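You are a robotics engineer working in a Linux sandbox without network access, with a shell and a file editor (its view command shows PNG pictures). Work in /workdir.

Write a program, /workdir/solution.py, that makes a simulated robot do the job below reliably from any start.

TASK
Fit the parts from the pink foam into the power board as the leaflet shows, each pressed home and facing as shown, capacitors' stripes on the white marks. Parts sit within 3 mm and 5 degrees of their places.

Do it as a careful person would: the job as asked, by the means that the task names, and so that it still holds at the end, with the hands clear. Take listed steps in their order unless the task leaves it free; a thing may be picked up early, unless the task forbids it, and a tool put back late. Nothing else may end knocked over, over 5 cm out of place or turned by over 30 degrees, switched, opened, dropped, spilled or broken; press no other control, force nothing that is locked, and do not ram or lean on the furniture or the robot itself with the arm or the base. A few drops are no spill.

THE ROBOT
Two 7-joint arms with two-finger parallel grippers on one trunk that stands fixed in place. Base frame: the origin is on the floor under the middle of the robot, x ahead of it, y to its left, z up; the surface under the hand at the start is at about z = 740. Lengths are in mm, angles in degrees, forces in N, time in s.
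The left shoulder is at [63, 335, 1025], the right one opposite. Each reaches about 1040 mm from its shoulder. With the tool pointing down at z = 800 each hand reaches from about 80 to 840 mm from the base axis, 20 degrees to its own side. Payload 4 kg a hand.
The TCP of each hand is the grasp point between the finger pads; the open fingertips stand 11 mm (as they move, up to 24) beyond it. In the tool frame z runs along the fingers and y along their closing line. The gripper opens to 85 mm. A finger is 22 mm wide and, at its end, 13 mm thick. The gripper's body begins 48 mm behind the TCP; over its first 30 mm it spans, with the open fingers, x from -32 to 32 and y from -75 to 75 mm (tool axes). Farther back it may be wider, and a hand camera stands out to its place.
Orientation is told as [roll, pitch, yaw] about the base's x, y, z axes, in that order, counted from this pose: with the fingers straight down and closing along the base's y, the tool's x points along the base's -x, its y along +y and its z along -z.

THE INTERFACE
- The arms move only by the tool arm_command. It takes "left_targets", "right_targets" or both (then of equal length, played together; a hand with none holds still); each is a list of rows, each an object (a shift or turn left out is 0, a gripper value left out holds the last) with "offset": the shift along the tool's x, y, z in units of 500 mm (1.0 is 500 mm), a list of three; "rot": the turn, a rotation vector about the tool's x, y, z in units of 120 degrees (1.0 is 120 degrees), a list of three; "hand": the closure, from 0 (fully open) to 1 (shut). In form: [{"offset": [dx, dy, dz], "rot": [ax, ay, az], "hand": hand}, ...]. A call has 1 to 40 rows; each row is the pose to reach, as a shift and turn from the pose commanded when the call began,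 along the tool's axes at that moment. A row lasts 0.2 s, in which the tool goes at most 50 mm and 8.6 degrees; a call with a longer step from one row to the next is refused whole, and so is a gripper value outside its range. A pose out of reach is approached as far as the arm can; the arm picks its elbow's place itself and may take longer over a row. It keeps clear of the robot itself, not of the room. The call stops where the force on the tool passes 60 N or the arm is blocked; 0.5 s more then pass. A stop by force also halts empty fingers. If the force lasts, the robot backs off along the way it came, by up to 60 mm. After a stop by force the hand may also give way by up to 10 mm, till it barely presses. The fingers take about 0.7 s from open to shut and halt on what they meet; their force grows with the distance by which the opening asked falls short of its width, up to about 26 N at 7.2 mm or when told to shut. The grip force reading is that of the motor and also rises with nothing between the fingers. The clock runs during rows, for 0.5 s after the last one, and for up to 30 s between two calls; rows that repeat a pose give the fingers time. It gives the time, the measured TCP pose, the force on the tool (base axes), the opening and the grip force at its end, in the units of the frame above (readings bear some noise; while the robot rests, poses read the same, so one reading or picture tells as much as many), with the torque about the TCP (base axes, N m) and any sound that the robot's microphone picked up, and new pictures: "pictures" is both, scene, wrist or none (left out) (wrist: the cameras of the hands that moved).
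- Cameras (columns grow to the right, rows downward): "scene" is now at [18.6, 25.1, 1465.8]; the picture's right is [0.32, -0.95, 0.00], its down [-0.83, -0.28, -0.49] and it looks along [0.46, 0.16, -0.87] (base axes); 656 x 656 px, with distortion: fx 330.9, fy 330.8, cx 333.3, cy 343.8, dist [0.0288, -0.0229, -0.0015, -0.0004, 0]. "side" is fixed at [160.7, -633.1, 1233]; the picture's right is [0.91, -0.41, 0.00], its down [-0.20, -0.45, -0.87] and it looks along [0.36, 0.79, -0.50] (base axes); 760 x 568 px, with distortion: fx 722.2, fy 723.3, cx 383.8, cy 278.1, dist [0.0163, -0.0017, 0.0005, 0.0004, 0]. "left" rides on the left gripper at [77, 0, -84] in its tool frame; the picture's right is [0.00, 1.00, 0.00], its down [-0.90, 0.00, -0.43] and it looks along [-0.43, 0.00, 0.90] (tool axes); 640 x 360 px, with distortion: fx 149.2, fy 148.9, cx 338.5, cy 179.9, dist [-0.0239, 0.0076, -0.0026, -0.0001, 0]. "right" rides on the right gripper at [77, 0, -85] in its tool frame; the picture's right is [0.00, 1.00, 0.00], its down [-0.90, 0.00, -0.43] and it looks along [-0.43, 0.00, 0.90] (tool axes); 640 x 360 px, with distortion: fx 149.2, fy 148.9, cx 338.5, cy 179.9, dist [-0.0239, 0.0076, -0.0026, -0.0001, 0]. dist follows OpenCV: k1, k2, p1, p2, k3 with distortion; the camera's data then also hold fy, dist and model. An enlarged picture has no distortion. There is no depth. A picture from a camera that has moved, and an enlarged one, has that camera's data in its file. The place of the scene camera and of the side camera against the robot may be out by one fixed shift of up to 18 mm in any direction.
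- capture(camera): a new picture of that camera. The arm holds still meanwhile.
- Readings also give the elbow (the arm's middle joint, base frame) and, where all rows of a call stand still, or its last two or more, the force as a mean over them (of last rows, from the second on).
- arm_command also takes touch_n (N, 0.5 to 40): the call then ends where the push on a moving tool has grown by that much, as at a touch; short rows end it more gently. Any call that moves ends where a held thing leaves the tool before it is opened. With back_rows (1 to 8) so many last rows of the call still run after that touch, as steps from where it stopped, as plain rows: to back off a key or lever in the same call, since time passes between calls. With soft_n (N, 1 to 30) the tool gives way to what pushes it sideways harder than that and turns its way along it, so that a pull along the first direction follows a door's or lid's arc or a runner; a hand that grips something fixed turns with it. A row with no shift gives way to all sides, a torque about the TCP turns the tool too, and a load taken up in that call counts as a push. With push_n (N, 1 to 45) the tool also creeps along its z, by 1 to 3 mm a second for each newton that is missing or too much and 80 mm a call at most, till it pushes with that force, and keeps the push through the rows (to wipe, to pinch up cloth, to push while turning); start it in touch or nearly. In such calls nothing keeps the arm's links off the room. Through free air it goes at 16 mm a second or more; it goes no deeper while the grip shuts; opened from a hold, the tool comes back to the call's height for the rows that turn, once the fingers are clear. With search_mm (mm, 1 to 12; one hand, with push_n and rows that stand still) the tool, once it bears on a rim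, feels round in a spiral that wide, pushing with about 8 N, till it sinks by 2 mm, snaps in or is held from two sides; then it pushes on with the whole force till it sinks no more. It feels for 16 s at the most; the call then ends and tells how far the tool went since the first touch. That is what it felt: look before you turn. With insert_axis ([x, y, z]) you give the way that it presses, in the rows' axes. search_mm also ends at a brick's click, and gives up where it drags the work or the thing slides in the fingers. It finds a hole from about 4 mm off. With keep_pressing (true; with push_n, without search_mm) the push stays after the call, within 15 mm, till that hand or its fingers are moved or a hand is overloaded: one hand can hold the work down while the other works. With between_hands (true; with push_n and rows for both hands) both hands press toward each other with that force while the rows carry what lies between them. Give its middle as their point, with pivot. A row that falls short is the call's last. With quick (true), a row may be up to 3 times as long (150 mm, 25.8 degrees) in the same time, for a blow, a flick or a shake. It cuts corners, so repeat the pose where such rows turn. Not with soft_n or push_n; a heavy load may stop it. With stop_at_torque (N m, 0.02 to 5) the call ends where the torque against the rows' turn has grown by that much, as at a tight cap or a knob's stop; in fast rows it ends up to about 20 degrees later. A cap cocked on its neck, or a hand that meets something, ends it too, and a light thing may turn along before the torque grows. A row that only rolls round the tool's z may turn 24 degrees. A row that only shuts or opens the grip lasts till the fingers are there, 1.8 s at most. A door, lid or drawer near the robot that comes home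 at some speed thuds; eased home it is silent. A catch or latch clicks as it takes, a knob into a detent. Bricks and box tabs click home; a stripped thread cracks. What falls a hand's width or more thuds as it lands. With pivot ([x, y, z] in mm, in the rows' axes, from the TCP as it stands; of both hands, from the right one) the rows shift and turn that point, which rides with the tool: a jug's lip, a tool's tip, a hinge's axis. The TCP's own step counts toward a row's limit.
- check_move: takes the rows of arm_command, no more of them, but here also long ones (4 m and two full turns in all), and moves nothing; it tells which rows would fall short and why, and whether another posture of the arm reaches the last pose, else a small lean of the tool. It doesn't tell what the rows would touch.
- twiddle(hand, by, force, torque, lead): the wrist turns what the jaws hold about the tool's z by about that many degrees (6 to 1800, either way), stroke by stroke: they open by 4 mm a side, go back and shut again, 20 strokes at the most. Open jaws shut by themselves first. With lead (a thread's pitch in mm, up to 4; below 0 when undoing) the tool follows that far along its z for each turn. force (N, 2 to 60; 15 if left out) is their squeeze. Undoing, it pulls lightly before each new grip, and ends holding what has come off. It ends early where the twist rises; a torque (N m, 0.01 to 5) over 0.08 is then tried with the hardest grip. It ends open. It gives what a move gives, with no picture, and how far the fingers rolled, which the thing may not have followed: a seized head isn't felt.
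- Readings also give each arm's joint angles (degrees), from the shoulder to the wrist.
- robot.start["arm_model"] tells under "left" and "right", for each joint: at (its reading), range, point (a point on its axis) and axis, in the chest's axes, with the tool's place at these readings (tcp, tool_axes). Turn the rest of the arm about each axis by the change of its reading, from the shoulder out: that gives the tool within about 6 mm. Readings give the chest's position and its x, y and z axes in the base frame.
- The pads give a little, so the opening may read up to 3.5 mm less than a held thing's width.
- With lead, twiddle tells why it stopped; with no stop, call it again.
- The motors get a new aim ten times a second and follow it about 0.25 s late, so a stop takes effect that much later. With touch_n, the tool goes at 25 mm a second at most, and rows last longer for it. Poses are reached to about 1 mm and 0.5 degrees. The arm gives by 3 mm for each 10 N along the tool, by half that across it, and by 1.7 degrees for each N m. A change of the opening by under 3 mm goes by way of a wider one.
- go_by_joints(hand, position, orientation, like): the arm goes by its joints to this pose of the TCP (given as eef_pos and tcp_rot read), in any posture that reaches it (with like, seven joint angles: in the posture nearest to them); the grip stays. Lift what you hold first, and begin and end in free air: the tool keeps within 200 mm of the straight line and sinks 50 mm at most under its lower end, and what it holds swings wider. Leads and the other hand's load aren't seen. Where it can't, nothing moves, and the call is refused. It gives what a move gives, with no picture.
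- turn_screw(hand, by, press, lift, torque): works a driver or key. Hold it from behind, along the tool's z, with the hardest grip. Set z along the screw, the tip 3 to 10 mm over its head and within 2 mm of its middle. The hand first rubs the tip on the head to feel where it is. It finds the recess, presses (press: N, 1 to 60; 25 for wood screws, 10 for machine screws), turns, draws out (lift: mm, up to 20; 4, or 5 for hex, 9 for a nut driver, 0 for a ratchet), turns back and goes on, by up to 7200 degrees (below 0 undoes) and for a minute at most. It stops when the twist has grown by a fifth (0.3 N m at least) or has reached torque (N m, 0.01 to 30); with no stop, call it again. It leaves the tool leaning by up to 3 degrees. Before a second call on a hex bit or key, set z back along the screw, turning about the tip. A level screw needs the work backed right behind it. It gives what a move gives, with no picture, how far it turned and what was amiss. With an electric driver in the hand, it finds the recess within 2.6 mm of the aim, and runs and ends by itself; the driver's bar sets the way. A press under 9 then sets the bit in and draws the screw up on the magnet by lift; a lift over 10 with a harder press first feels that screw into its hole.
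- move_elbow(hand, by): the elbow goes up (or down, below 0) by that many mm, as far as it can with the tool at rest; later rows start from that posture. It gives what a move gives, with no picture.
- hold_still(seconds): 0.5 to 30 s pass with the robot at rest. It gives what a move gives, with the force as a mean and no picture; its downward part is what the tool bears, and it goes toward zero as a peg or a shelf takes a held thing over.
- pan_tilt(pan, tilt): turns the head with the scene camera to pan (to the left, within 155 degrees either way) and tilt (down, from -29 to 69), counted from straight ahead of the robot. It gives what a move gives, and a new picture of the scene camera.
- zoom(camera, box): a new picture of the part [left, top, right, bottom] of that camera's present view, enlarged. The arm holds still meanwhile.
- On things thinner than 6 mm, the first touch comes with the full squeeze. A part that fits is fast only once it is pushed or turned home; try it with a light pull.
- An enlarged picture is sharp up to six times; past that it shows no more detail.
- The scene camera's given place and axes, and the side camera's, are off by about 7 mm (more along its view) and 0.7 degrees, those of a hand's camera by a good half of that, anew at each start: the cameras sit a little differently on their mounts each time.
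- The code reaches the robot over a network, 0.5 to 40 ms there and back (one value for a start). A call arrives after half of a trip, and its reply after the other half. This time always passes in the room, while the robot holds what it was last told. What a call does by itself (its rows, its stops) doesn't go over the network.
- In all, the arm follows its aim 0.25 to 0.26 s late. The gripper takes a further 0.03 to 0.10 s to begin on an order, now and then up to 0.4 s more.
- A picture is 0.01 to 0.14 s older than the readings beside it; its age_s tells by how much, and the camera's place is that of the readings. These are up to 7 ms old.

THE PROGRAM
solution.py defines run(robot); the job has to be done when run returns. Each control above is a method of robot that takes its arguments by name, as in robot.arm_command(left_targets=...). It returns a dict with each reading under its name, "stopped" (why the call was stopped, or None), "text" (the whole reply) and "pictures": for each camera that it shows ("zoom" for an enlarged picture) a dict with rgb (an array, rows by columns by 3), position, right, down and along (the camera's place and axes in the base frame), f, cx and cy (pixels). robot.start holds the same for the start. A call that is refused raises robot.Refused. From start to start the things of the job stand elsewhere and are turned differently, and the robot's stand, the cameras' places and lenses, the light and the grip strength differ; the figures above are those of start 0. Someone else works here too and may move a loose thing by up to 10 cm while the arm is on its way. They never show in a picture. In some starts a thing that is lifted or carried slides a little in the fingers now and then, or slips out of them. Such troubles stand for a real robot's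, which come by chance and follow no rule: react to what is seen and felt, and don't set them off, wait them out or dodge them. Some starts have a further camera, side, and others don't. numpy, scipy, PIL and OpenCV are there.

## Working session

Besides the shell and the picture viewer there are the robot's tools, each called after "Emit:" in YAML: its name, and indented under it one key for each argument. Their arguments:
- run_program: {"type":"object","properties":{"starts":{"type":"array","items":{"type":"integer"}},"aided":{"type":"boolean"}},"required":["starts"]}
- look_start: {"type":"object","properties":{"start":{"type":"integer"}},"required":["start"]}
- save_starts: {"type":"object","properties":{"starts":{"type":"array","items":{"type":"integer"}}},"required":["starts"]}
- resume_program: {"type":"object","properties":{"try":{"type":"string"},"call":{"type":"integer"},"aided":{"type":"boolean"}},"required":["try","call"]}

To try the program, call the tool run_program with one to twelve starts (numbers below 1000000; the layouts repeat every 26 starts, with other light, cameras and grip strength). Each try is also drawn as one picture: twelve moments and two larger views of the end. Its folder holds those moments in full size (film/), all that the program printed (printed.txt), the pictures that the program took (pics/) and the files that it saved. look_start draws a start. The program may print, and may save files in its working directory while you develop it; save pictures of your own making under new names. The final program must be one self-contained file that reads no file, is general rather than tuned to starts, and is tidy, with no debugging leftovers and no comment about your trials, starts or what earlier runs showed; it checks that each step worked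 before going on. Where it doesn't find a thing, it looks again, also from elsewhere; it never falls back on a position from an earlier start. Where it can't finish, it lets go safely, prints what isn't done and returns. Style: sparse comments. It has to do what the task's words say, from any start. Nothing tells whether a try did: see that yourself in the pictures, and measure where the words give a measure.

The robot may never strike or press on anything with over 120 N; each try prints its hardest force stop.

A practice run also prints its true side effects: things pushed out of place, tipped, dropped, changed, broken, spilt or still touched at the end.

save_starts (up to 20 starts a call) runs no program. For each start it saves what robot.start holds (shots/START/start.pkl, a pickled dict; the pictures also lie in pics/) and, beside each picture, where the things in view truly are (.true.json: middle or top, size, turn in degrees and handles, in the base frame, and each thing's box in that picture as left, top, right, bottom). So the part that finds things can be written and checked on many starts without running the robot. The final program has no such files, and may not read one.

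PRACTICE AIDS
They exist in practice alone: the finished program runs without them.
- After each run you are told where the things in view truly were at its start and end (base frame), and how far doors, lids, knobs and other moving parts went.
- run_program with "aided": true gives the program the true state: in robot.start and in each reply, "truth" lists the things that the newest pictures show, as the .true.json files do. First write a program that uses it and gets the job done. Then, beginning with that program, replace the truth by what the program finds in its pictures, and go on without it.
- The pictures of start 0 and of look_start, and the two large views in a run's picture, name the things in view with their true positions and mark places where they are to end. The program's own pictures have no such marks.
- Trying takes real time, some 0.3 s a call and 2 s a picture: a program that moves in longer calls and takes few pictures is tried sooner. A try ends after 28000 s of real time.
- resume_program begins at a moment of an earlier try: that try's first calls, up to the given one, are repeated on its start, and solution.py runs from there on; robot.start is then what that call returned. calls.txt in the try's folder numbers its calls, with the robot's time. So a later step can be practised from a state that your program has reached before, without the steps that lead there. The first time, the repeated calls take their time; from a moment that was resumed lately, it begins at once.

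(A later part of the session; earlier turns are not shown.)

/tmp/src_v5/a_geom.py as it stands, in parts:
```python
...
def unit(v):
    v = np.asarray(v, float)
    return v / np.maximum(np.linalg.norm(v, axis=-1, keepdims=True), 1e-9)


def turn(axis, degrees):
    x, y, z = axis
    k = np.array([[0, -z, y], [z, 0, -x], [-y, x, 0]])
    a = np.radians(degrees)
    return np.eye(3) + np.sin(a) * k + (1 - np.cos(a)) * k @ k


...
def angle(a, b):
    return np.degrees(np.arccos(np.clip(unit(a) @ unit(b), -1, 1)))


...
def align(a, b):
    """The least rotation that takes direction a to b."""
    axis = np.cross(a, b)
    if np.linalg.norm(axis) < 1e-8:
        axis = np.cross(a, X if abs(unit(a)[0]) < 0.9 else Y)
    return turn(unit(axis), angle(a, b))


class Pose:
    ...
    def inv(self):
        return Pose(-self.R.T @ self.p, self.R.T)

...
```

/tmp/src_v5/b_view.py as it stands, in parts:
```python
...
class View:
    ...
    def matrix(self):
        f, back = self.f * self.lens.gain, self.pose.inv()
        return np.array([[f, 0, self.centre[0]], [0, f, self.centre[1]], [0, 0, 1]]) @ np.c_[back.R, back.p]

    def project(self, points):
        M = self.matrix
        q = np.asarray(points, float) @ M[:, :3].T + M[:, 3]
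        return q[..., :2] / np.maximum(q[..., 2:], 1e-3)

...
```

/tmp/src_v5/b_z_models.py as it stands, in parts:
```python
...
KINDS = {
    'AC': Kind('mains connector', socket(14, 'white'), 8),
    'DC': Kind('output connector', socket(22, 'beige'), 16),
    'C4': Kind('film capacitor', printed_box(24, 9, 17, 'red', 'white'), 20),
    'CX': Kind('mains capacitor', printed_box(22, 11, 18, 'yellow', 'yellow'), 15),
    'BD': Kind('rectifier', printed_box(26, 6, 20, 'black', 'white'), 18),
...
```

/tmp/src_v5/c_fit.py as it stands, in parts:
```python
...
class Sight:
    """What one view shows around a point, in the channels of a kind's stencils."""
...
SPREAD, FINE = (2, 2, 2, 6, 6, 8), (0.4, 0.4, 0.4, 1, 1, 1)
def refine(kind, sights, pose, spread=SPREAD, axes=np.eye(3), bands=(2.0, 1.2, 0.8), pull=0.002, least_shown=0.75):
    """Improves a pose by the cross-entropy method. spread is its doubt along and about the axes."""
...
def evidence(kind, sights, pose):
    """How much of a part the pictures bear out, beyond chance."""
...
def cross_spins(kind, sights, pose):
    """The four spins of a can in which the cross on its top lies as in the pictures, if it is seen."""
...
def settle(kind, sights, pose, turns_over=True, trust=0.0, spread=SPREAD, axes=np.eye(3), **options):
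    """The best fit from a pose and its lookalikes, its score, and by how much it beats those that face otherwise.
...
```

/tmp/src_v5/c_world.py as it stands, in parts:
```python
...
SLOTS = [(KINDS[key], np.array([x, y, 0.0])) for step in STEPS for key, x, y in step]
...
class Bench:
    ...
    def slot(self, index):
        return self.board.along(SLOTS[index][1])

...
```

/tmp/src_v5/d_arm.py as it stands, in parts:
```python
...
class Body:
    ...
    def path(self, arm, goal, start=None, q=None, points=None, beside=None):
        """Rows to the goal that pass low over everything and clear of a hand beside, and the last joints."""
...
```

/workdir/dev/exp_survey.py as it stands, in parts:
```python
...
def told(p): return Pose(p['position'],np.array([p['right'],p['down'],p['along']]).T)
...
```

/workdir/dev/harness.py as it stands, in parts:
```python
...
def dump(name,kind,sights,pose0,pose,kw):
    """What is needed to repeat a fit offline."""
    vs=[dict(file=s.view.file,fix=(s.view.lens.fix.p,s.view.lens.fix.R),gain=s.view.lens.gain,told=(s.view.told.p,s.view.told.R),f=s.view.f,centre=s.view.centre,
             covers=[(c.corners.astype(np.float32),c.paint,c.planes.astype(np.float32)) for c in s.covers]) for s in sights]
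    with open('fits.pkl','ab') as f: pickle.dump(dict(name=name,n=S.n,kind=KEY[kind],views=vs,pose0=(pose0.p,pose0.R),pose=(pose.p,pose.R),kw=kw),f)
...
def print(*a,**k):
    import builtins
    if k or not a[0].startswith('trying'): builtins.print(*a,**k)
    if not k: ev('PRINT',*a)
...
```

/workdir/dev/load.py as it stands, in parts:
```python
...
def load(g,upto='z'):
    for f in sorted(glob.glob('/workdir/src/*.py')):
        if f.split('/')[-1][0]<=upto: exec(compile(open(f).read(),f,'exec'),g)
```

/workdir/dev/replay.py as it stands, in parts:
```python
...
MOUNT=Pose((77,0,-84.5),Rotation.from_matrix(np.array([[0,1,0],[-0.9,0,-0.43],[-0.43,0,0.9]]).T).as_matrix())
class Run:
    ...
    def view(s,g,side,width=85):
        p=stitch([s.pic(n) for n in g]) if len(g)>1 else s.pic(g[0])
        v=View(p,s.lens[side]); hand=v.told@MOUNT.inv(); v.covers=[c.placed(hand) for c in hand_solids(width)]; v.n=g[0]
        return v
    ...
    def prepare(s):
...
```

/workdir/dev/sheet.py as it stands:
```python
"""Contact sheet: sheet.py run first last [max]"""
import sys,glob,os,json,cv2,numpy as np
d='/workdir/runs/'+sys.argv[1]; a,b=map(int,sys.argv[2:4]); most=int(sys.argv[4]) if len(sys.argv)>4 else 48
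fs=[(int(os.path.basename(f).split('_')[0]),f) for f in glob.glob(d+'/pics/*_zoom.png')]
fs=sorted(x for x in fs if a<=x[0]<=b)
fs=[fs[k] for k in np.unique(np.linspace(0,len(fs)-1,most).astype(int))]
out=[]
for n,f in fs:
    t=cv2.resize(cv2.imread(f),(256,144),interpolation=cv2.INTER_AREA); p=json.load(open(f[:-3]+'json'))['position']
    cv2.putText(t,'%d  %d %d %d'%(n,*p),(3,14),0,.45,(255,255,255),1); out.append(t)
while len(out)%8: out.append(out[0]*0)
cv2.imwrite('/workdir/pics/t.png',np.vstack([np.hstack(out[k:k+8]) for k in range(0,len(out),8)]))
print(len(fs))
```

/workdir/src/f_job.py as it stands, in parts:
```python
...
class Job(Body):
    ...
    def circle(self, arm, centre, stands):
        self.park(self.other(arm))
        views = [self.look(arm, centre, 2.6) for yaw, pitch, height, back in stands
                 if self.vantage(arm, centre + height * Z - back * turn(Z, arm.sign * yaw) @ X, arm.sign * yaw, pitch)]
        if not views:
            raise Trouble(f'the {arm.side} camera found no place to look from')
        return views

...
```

View /workdir/pics/t.png

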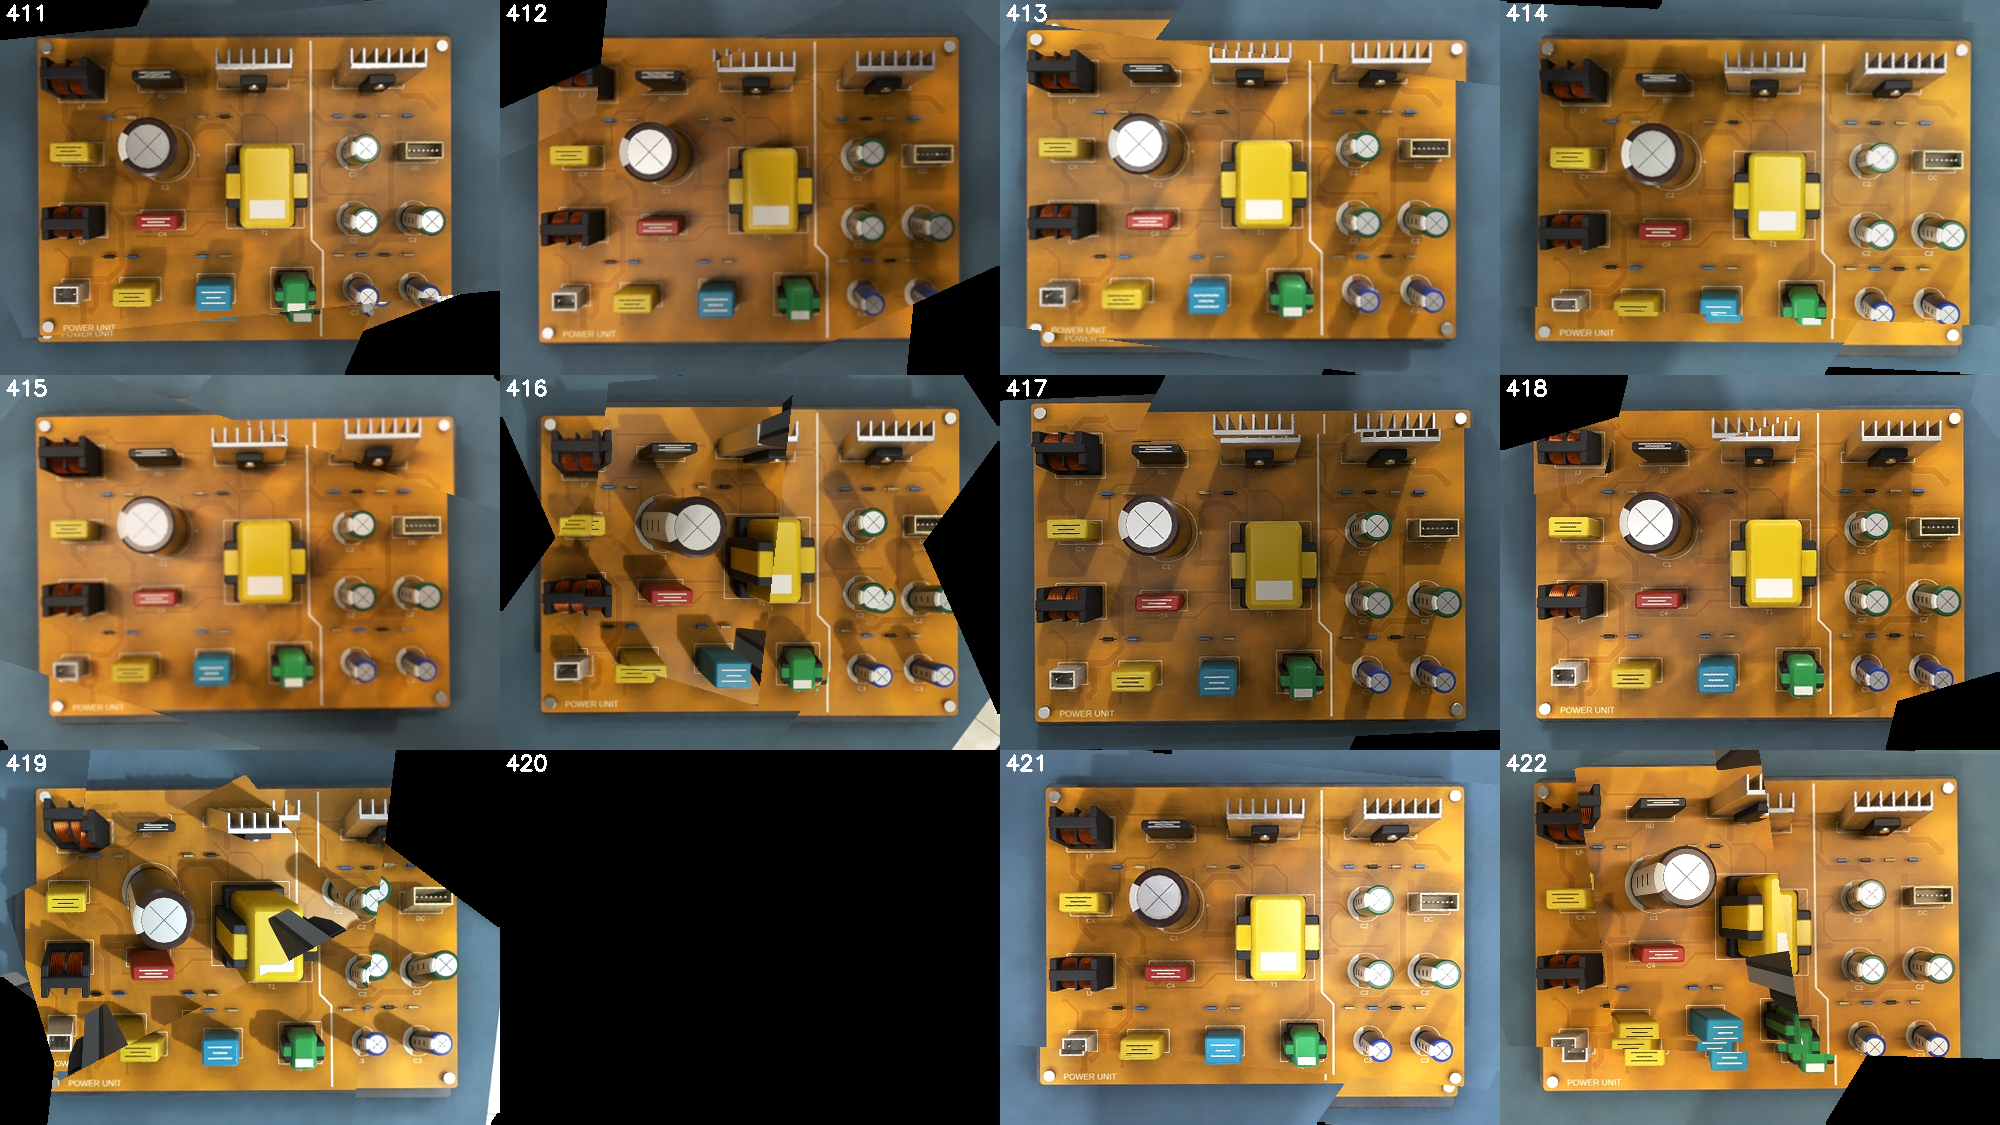

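```bash
cd /workdir && python3 - <<'E'
import glob,cv2,numpy as np,os
rows=[]
for run,k in (('420',3),('419',3),('422',3)):
    fs=sorted(glob.glob('/workdir/runs/050_start%s/pics/*zoom*.png'%run),key=lambda f:int(os.path.basename(f).split('_')[0]))[-k:]
    rows.append(np.hstack([cv2.resize(cv2.imread(f),(560,315)) for f in fs]))
cv2.imwrite('/workdir/pics/t2.png',np.vstack(rows))
E
python3 dev/sheet.py 050_start421 1165 1300 32
```

```text
21
```

View /workdir/pics/t2.png

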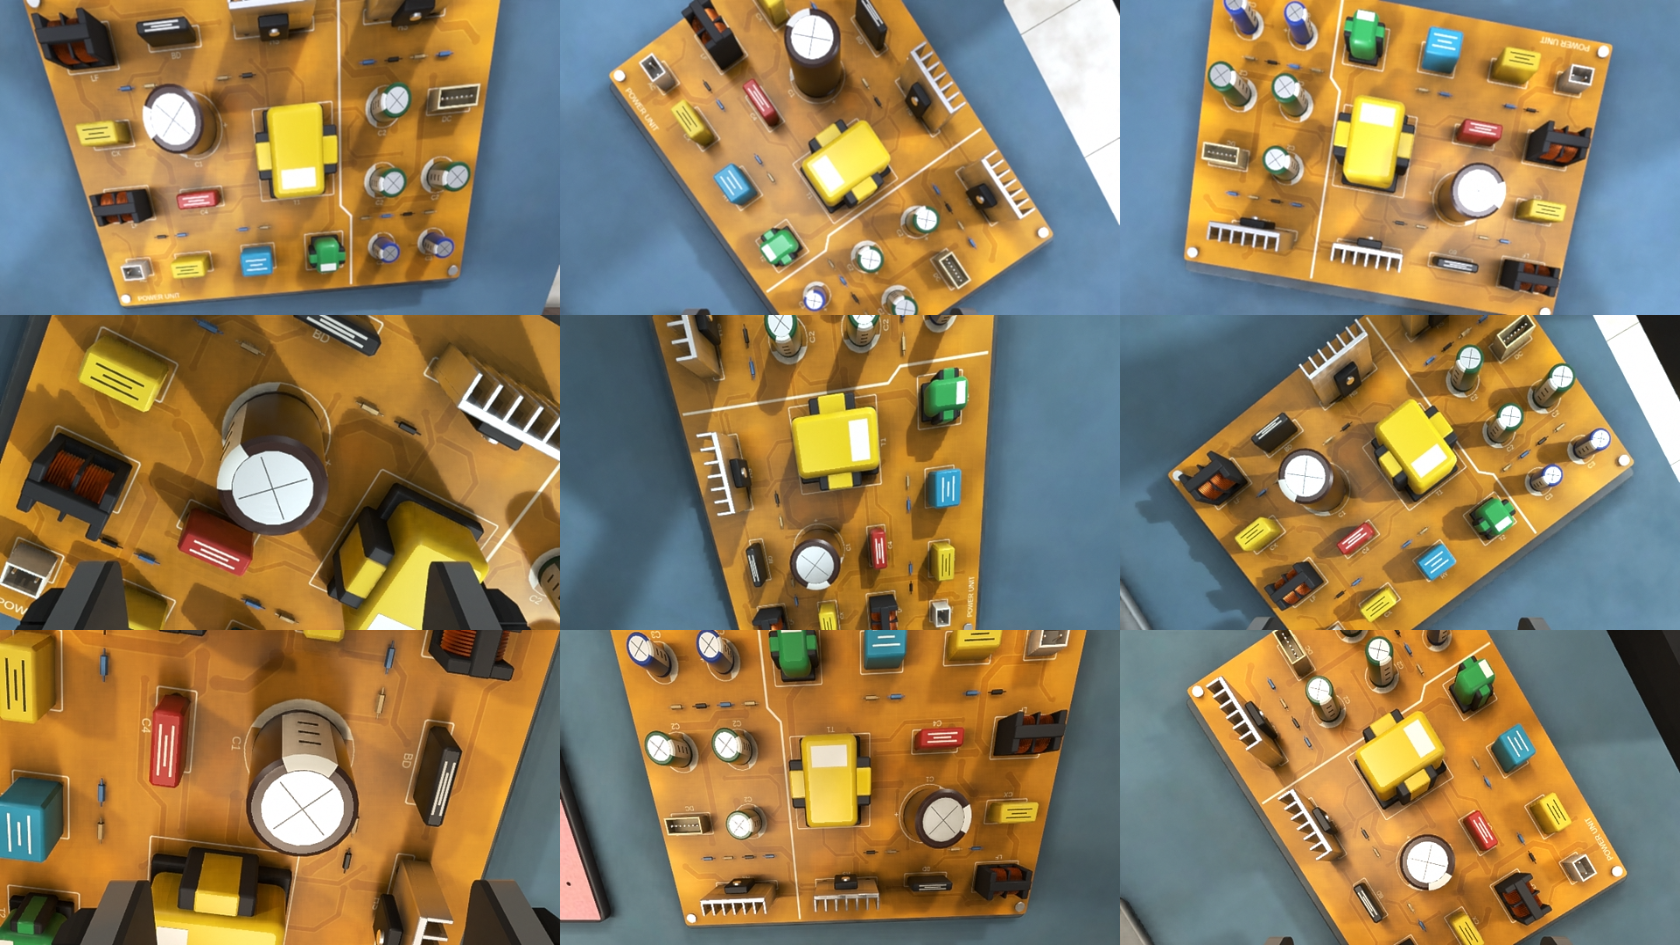

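View /workdir/pics/t.png

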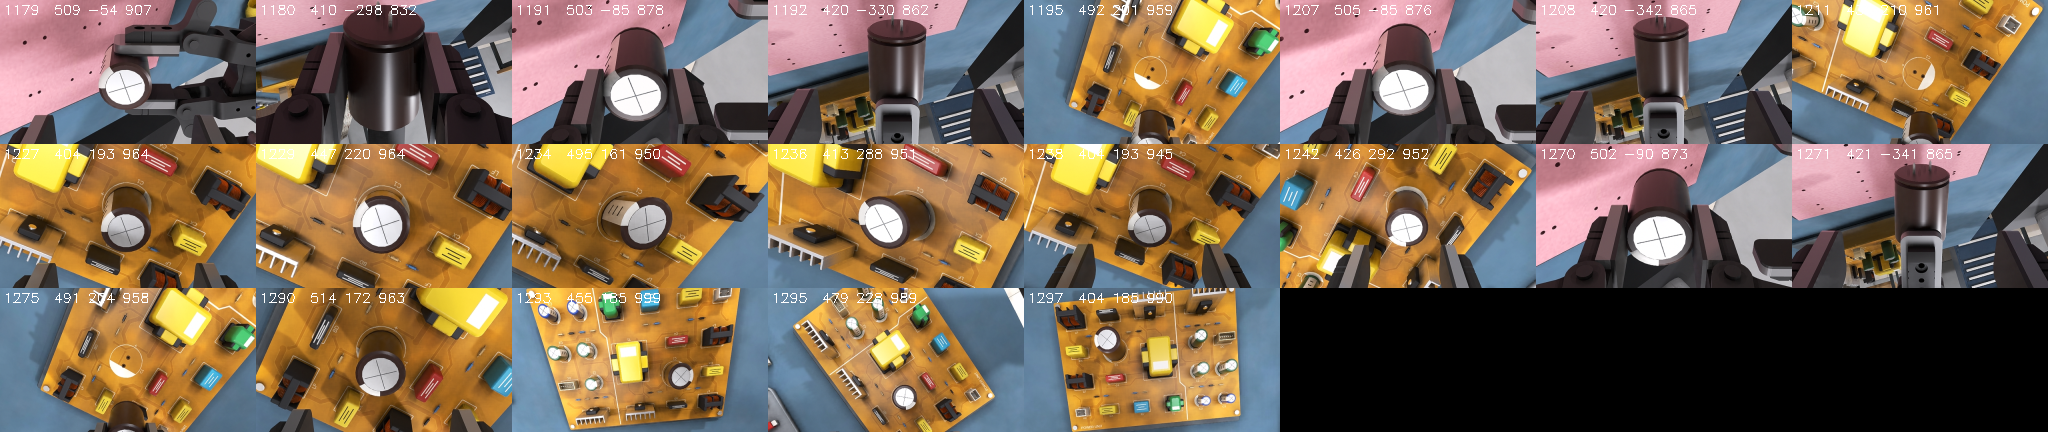

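```bash
cd /workdir && python3 - <<'E'
import cv2,numpy as np,glob,os
d='/workdir/runs/050_start421/pics/'
ns=sorted(int(os.path.basename(f).split('_')[0]) for f in glob.glob(d+'*_zoom.png'))
ns=[n for n in ns if 1150<=n<=1208 and n!=1195][-9:]
print(ns)
ims=[cv2.imread(d+'%d_zoom.png'%n) for n in ns]
for n,i in zip(ns,ims): cv2.putText(i,str(n),(5,25),0,.8,(255,255,255),2)
while len(ims)%3: ims.append(ims[0]*0)
cv2.imwrite('/workdir/pics/t.png',np.vstack([np.hstack(ims[k:k+3]) for k in range(0,len(ims),3)]))
E
grep -n "def can" -A16 src/b_z_models.py; grep -n "^PAINTS" -A16 src/*.py | cut -d- -f3-
```

```text
[1160, 1162, 1164, 1179, 1180, 1191, 1192, 1207, 1208]
60:def can(width, height, paint):
61-    r = width / 2
62-    stripe = [(r + 0.1, 0.12 * height), (r + 0.1, height - 0.8), (r - 0.7, height + 0.1), (0.78 * r, height + 0.1)]
63-    return [lathe([(r - 0.6, 0), (r, 0.8), (r, height - 0.9), (r - 0.8, height)], paint),
64-            lathe([(0.76 * r, height - 1), (0.76 * r, height + 0.15)], 'metal'),
65-            lathe(stripe, 'white', angles=np.linspace(151, 209, 5))]
66-
67-
68-def choke():
69-    coil = lathe([(8.6, -9.5), (8.6, 9.5)], 'copper', Pose((0, 0, 12.6), turn(Y, 90)), np.arange(0, 360, 20))
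70-    ends = [block((s * 9, s * 13), 18, (3, 23.5), 'black') for s in (-1, 1)]
71-    return ends + [block(26, 18, (0, 4.3), 'black'), block(26, 6.8, (21, 25), 'black'),
72-                   block(1.4, 17.8, (3, 21.7), 'black'), coil]
73-
74-
75-def transformer(width, depth, height, paint):
76-    return [block(0.645 * width, 0.91 * depth, (2, height), paint, 1.6 + width / 36),
src/b_z_models.py:8:PAINTS = {
    'white': ((245, 238, 222), 0.35, 8), 'beige': ((222, 200, 146), 0.33, 12), 'yellow': ((205, 176, 38), 0.55, 26),
    'red': ((175, 51, 42), 0.52, 27), 'cyan': ((45, 141, 169), 0.42, 28), 'blue': ((40, 64, 140), 0.45, 21),
    'green': ((42, 92, 54), 0.42, 15), 'lime': ((58, 156, 80), 0.45, 16), 'black': ((55, 50, 48), 0.28, 12),
    'copper': ((186, 79, 26), 0.18, 5), 'brown': ((66, 42, 35), 0.42, 14), 'metal': ((214, 211, 204), 0.22, 30),
}


class Solid:
    """A convex body of one paint."""

    def __init__(self, corners, paint=None, planes=None):
        self.corners, self.paint = np.asarray(corners, float), paint
        self.planes = np.unique(ConvexHull(corners).equations.round(5), axis=0) if planes is None else planes

    def placed(self, pose):
        normals = self.planes[:, :3] @ pose.R.T
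```

View /workdir/pics/t.png

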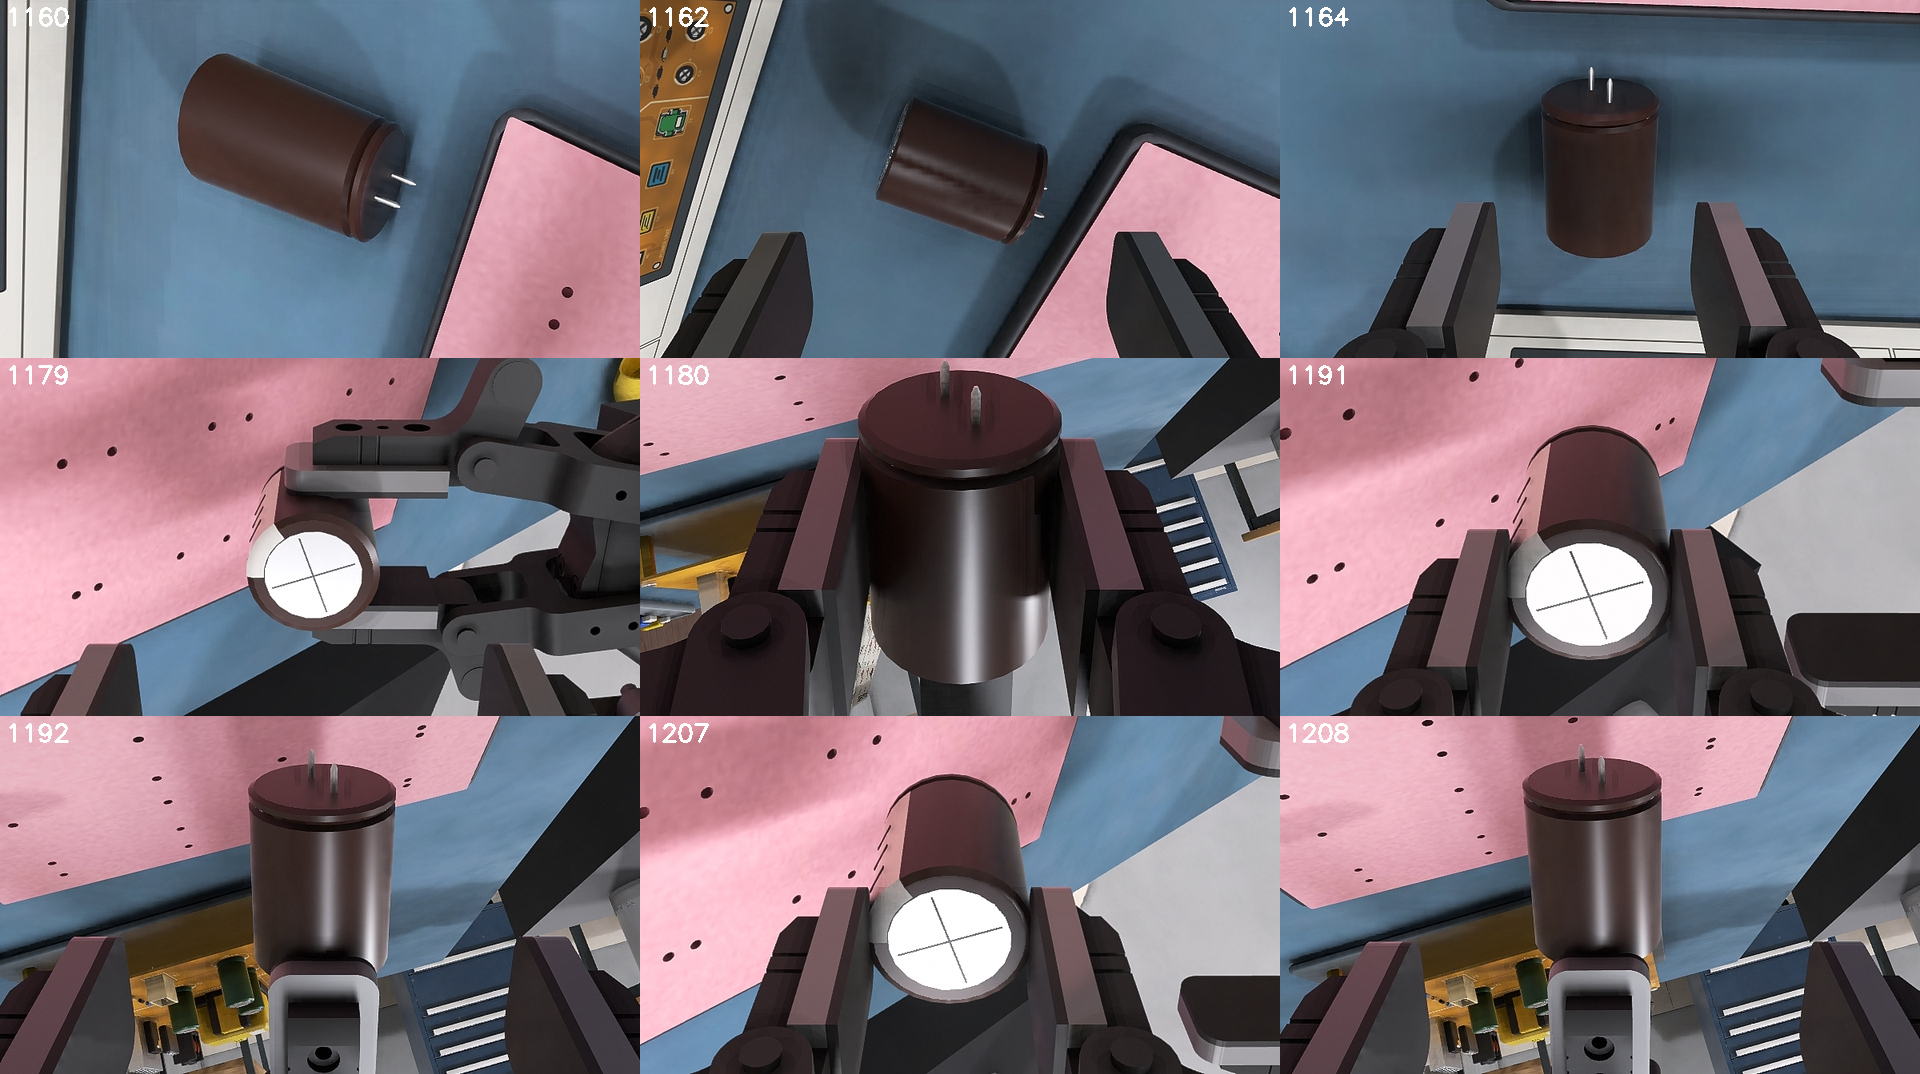

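```bash
cd /workdir && cat > /tmp/r6.py <<'E'
from replay import *
r=Run('050_start421'); b=r.prepare(); kind=KINDS['C1']
def rays(views,uvs):
    A=0;c=0
    for v,uv in zip(views,uvs):
        d=unit(np.linalg.solve(v.matrix[:,:3],[*uv,1.])); P=np.eye(3)-np.outer(d,d); A=A+P; c=c+P@v.pose.p
    return np.linalg.solve(A,c)
for (nl,nr),wl,wr,top,bot in (((1179,1180),60,29,((313,218),(320,275)),((325,140),(320,52))),((1191,1192),29,60,((308,236),(322,245)),((310,120),(322,72))),((1207,1208),29,60,((309,222),(312,245)),((310,110),(312,65)))):
    L,R=r.view([nl],'L',wl),r.view([nr],'R',wr); L.covers=R.covers=L.covers+R.covers
    t,u=rays((L,R),top),rays((L,R),bot); axis=unit(t-u)
    pose=Pose(t-40*axis,align(Z,axis)); sights=[Sight(v,kind,pose(kind.middle)) for v in (L,R)]
    pose,score=refine(kind,sights,pose,(3,3,3,8,8,30),least_shown=.4)
    pose,score,margin=settle(kind,sights,pose,False,least_shown=.4)
    print(nl,round(score,2),round(margin,3))
    for spin in cross_spins(kind,sights,pose):
        p,sc=refine(kind,sights,spin,FINE,np.eye(3),(0.9,),least_shown=.4)
        print('   stripe at',L.project(p(np.array([[-14.,0,40]])))[0].round(),'score',round(sc,3),'evidence',[round(evidence(kind,[s],p),3) for s in sights])
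E
dev/py /tmp/r6.py
```

```text
1179 0.29 0.03
   stripe at [256. 194.] score 0.31 evidence [np.float64(0.235), np.float64(0.157)]
   stripe at [286. 267.] score 0.295 evidence [np.float64(0.201), np.float64(0.13)]
   stripe at [369. 242.] score 0.279 evidence [np.float64(0.174), np.float64(0.178)]
   stripe at [342. 166.] score 0.25 evidence [np.float64(0.163), np.float64(0.089)]
1191 0.36 0.0
   stripe at [235. 209.] score 0.366 evidence [np.float64(0.21), np.float64(0.291)]
   stripe at [275. 294.] score 0.348 evidence [np.float64(0.197), np.float64(0.262)]
   stripe at [380. 264.] score 0.355 evidence [np.float64(0.195), np.float64(0.314)]
   stripe at [346. 177.] score 0.248 evidence [np.float64(0.15), np.float64(0.206)]
1207 0.32 0.0
   stripe at [238. 194.] score 0.336 evidence [np.float64(0.207), np.float64(0.286)]
   stripe at [274. 278.] score 0.341 evidence [np.float64(0.194), np.float64(0.264)]
   stripe at [378. 252.] score 0.315 evidence [np.float64(0.191), np.float64(0.323)]
   stripe at [350. 165.] score 0.282 evidence [np.float64(0.138), np.float64(0.208)]
```

```bash
cd /workdir && grep -n "can(" src/b_z_models.py | cut -c1-130; grep -n "class View" -A42 src/b_view.py | cut -d- -f2-; cat > dev/cans.py <<'E'
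"""Collects fitted can poses in the in-hand and on-board pictures of bare runs."""
from replay import *
import pickle
from multiprocessing import Pool
cv2.setNumThreads(1)
def ray(r,n):
    j=r.J[n]; d=unit(np.array(j['along'])+np.array(j['right'])*(319.5-j['cx'])/j['f']+np.array(j['down'])*(179.5-j['cy'])/j['f']); return np.array(j['position']),d
def one(name):
    out=[]
    try: r=Run(name); b=r.prepare()
    except Exception as e: print(name,e); return out
    pending=[]
    for g in r.groups:
        n=g[0]
        if len(g)>1 or r.J[n]['f']<700: continue
        if n+1 in r.J and r.J[n+1]['f']>700: pending.append(n); continue
        if n-1 in r.J: continue
        p,d=ray(r,n); gaps=[np.linalg.norm(np.cross(b.slot(i)(k.middle)-p,d)) for i,(k,_) in enumerate(SLOTS)]
        i=int(np.argmin(gaps)); kind=SLOTS[i][0]; key=[k for k in KINDS if KINDS[k] is kind][0]
        if kind.rolls and gaps[i]<8:
            best=(-9,)
            for side in 'LR':
                v=r.view([n],side,60); s=[Sight(v,kind,b.slot(i)(kind.middle))]
                pose,sc=refine(kind,s,b.slot(i),(1,1,1,1,1,3))
                if sc>best[0]: best=sc,pose,v
            out.append((name,'board',key,n,best[0],best[1],[best[2]]))
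            for m in pending[-2:]:
                (p1,d1),(p2,d2)=ray(r,m),ray(r,m+1)
                P1,P2=np.eye(3)-np.outer(d1,d1),np.eye(3)-np.outer(d2,d2); c=np.linalg.solve(P1+P2,P1@p1+P2@p2)
                hands=[r.view([m+k],'LR'[k]).told@MOUNT.inv() for k in (0,1)]
                holder=int(np.argmin([np.linalg.norm(h.p-c) for h in hands]))
                views=[r.view([m+k],'LR'[k],2*kind.high[1] if k==holder else 60) for k in (0,1)]
                views[0].covers=views[1].covers=views[0].covers+views[1].covers
                s=[Sight(v,kind,c) for v in views]; best=(-9,)
                for h in hands:
                    R=align(Z,-h.R[:,2]); pose,sc=refine(kind,s,Pose(c-R@kind.middle,R),(3,3,3,10,10,60),least_shown=.4)
                    if sc>best[0]: best=sc,pose
                pose,sc,_=settle(kind,s,best[1],False,least_shown=.4)
                if sc>0.2: out.append((name,'hand',key,m,sc,pose,views))
        pending=[]
    res=[]
    for name,where,key,n,sc,pose,views in out:
        kind=KINDS[key]; s=[Sight(v,kind,pose(kind.middle)) for v in views]; opt=dict(least_shown=.4) if where=='hand' else {}
        spins=cross_spins(kind,s,pose); seen=bool(spins)
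        spins=spins or [pose@Pose(R=turn(Z,a)) for a in (0,90,180,270)]
        fits=[refine(kind,s,p,FINE,np.eye(3),(0.9,),**opt) for p in spins]
        res.append(dict(run=name,where=where,key=key,n=n,score=sc,cross=seen,poses=[(p.p,p.R) for p,_ in fits],scores=[x for _,x in fits],ev=[evidence(kind,s,p) for p,_ in fits],
                        views=[(n+k,v.matrix,v.pose.p) for k,v in enumerate(views)]))
    return res
if __name__=='__main__':
    names=sorted(os.path.basename(d) for pat in sys.argv[2:] for d in glob.glob('/workdir/runs/'+pat))
    with Pool(2) as p: res=sum(p.map(one,names,1),[])
    pickle.dump(res,open(sys.argv[1],'wb')); print(len(res),sum(x['where']=='hand' for x in res))
E
time OMP_NUM_THREADS=1 OPENBLAS_NUM_THREADS=1 dev/py cans.py /tmp/cans_a.pkl '050_start42[01]'
```

```text
60:def can(width, height, paint):
140:    'C2': Kind('green capacitor', can(16, 25, 'green'), 7.5, faces=True, rolls=True),
141:    'C3': Kind('blue capacitor', can(13, 21, 'blue'), 5, faces=True, rolls=True),
149:    'C1': Kind('bulk capacitor', can(29.7, 40, 'brown'), 10, faces=True, rolls=True),
12:class View:
    def __init__(self, picture, lens, covers=()):
        self.rgb, self.lens, self.covers = picture['rgb'], lens, list(covers)
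        axes = Rotation.from_matrix(np.array([picture['right'], picture['down'], picture['along']]).T)
        self.told = Pose(picture['position'], axes.as_matrix())
        self.f, self.centre = picture['f'], np.array([picture['cx'], picture['cy']])
        self.size = np.array(self.rgb.shape[1::-1])

    @property
    def pose(self):
        return self.told @ self.lens.fix

    @cached_property
    def bins(self):
        return colour_bins(self.rgb).astype(np.uint16)

    @property
    def matrix(self):
        f, back = self.f * self.lens.gain, self.pose.inv()
        return np.array([[f, 0, self.centre[0]], [0, f, self.centre[1]], [0, 0, 1]]) @ np.c_[back.R, back.p]

    def project(self, points):
        M = self.matrix
        q = np.asarray(points, float) @ M[:, :3].T + M[:, 3]
        return q[..., :2] / np.maximum(q[..., 2:], 1e-3)

    def shows(self, points, margin=0):
        uv = self.project(points)
        return ((uv >= margin) & (uv <= self.size - 1 - margin)).all(-1)

    def rays(self, uv):
        xy = (np.asarray(uv, float) - self.centre) / (self.f * self.lens.gain)
        return np.concatenate([xy, np.ones_like(xy[..., :1])], -1) @ self.pose.R.T

    def on_level(self, uv, z):
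        rays, eye = self.rays(uv), self.pose.p
        return eye + rays * (z - eye[2]) / np.minimum(rays[..., 2:], -1e-3)

    def scale(self, point):
        """Pixels per mm at a point."""
        return self.f / max(self.pose.inv()(point)[2], 1)

    def silhouette(self, solids, margin=0):
38 24
real	0m16.704s
user	0m30.392s
sys	0m0.272s
```

```bash
cd /workdir && time OMP_NUM_THREADS=1 OPENBLAS_NUM_THREADS=1 dev/py cans.py /tmp/cans.pkl '050_*' '048_*' '047_*' '045_*'
cat > dev/cans2.py <<'E'
from replay import *
import pickle
res=pickle.load(open('/tmp/cans.pkl','rb'))
class V:
    def __init__(s,run,n,M,eye): s.rgb=cv2.imread('/workdir/runs/%s/pics/%03d_zoom.png'%(run,n))[...,::-1].copy(); s.matrix,s.eye=M,eye
    project=View.project
def cue(kind,views,pose):
    angles,radii=np.radians(np.arange(-20,340,5))[:,None],np.linspace(0.76,0.92,5)*kind.high[1]
    rim=np.stack([-radii*np.cos(angles),radii*np.sin(angles),0*radii*angles+kind.height],-1); out=[]
    for v in views:
        if angle(v.eye-pose(kind.height*Z),pose.R[:,2])<68:
            light=np.log(cv2.remap(v.rgb,v.project(pose(rim)).astype(np.float32),None,cv2.INTER_LINEAR).min((1,2))+25.0)
            out.append(np.median(light[:9])-np.median(light))
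    return np.mean(out) if out else 0
for x in res:
    kind=KINDS[x['key']]; x['V']=[V(x['run'],*v) for v in x['views']]
    x['cue']=np.array([cue(kind,x['V'],Pose(*p)) for p in x['poses']]); x['ev']=np.array(x['ev'])
    k=x['cue'].argmax(); x['cm']=x['cue'][k]-np.delete(x['cue'],k).max(); x['em']=x['ev'][k]-np.delete(x['ev'],k).max()
np.set_printoptions(precision=3)
for where in ('hand','board'):
  for key in ('C1','C2','C3'):
    xs=[x for x in res if x['where']==where and x['key']==key]
    print(where,key,len(xs),'cross',sum(x['cross'] for x in xs),'cue margin',np.percentile([x['cm'] for x in xs],(0,5,25,50)),'evidence margin',np.percentile([x['em'] for x in xs],(0,5,25,50)),'rival cue max',np.percentile([np.sort(x['cue'])[-2] for x in xs],(50,95,100)))
bad=sorted([x for x in res if x['em']<0.005 or x['cm']<0.25],key=lambda x:x['cm']); print(len(bad)); tiles=[]
for x in bad[:40]:
    kind=KINDS[x['key']]; p=Pose(*x['poses'][0]); v=min(x['V'],key=lambda v:angle(v.eye-p(kind.height*Z),p.R[:,2]))
    c=v.project(p(kind.height*Z)); rr=np.linalg.norm(v.project(p([(kind.high[1],0,kind.height),(0,kind.high[1],kind.height)]))-c,axis=1).max(); s=70/rr
    t=cv2.warpAffine(v.rgb[...,::-1],np.array([[s,0,120-s*c[0]],[0,s,120-s*c[1]]]),(240,240),flags=cv2.INTER_CUBIC)
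    for k,col,rad in ((x['cue'].argmax(),(0,255,0),1.25),(x['ev'].argmax(),(0,0,255),1.45)):
        uv=(v.project(Pose(*x['poses'][k])((-rad*kind.high[1],0,kind.height)))-c)*s+120; cv2.circle(t,tuple(int(a) for a in uv),5,col,-1)
    cv2.putText(t,'%s %d %s c%.2f e%.3f'%(x['run'][-3:],x['n'],'x' if x['cross'] else '-',x['cm'],x['em']),(2,14),0,.45,(0,255,255),1); tiles.append(t)
while len(tiles)%8: tiles.append(tiles[0]*0)
cv2.imwrite('/workdir/pics/t.png',np.vstack([np.hstack(tiles[k:k+8]) for k in range(0,len(tiles),8)]))
E
dev/py cans2.py
```

```text
047_start315 'NoneType' object is not subscriptable
827 543
hand C1 85 cross 85 cue margin [0.12  0.403 0.984 1.306] evidence margin [-0.103 -0.01   0.032  0.055] rival cue max [0.036 0.219 0.324]
hand C2 273 cross 273 cue margin [0.005 0.246 0.672 0.86 ] evidence margin [-0.056 -0.003  0.018  0.03 ] rival cue max [0.036 0.308 0.399]
hand C3 185 cross 183 cue margin [0.012 0.072 0.504 0.741] evidence margin [-0.062 -0.032  0.015  0.024] rival cue max [0.058 0.3   0.392]
board C1 49 cross 48 cue margin [0.    0.315 0.922 1.196] evidence margin [-0.034  0.038  0.052  0.061] rival cue max [0.048 0.369 0.683]
board C2 141 cross 141 cue margin [0.123 0.685 0.856 0.981] evidence margin [0.008 0.018 0.029 0.041] rival cue max [0.042 0.152 0.298]
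board C3 94 cross 94 cue margin [0.15  0.287 0.481 0.646] evidence margin [-0.     0.007  0.015  0.02 ] rival cue max [0.031 0.153 0.24 ]
85
real	5m34.400s
user	10m55.953s
sys	0m3.401s
```

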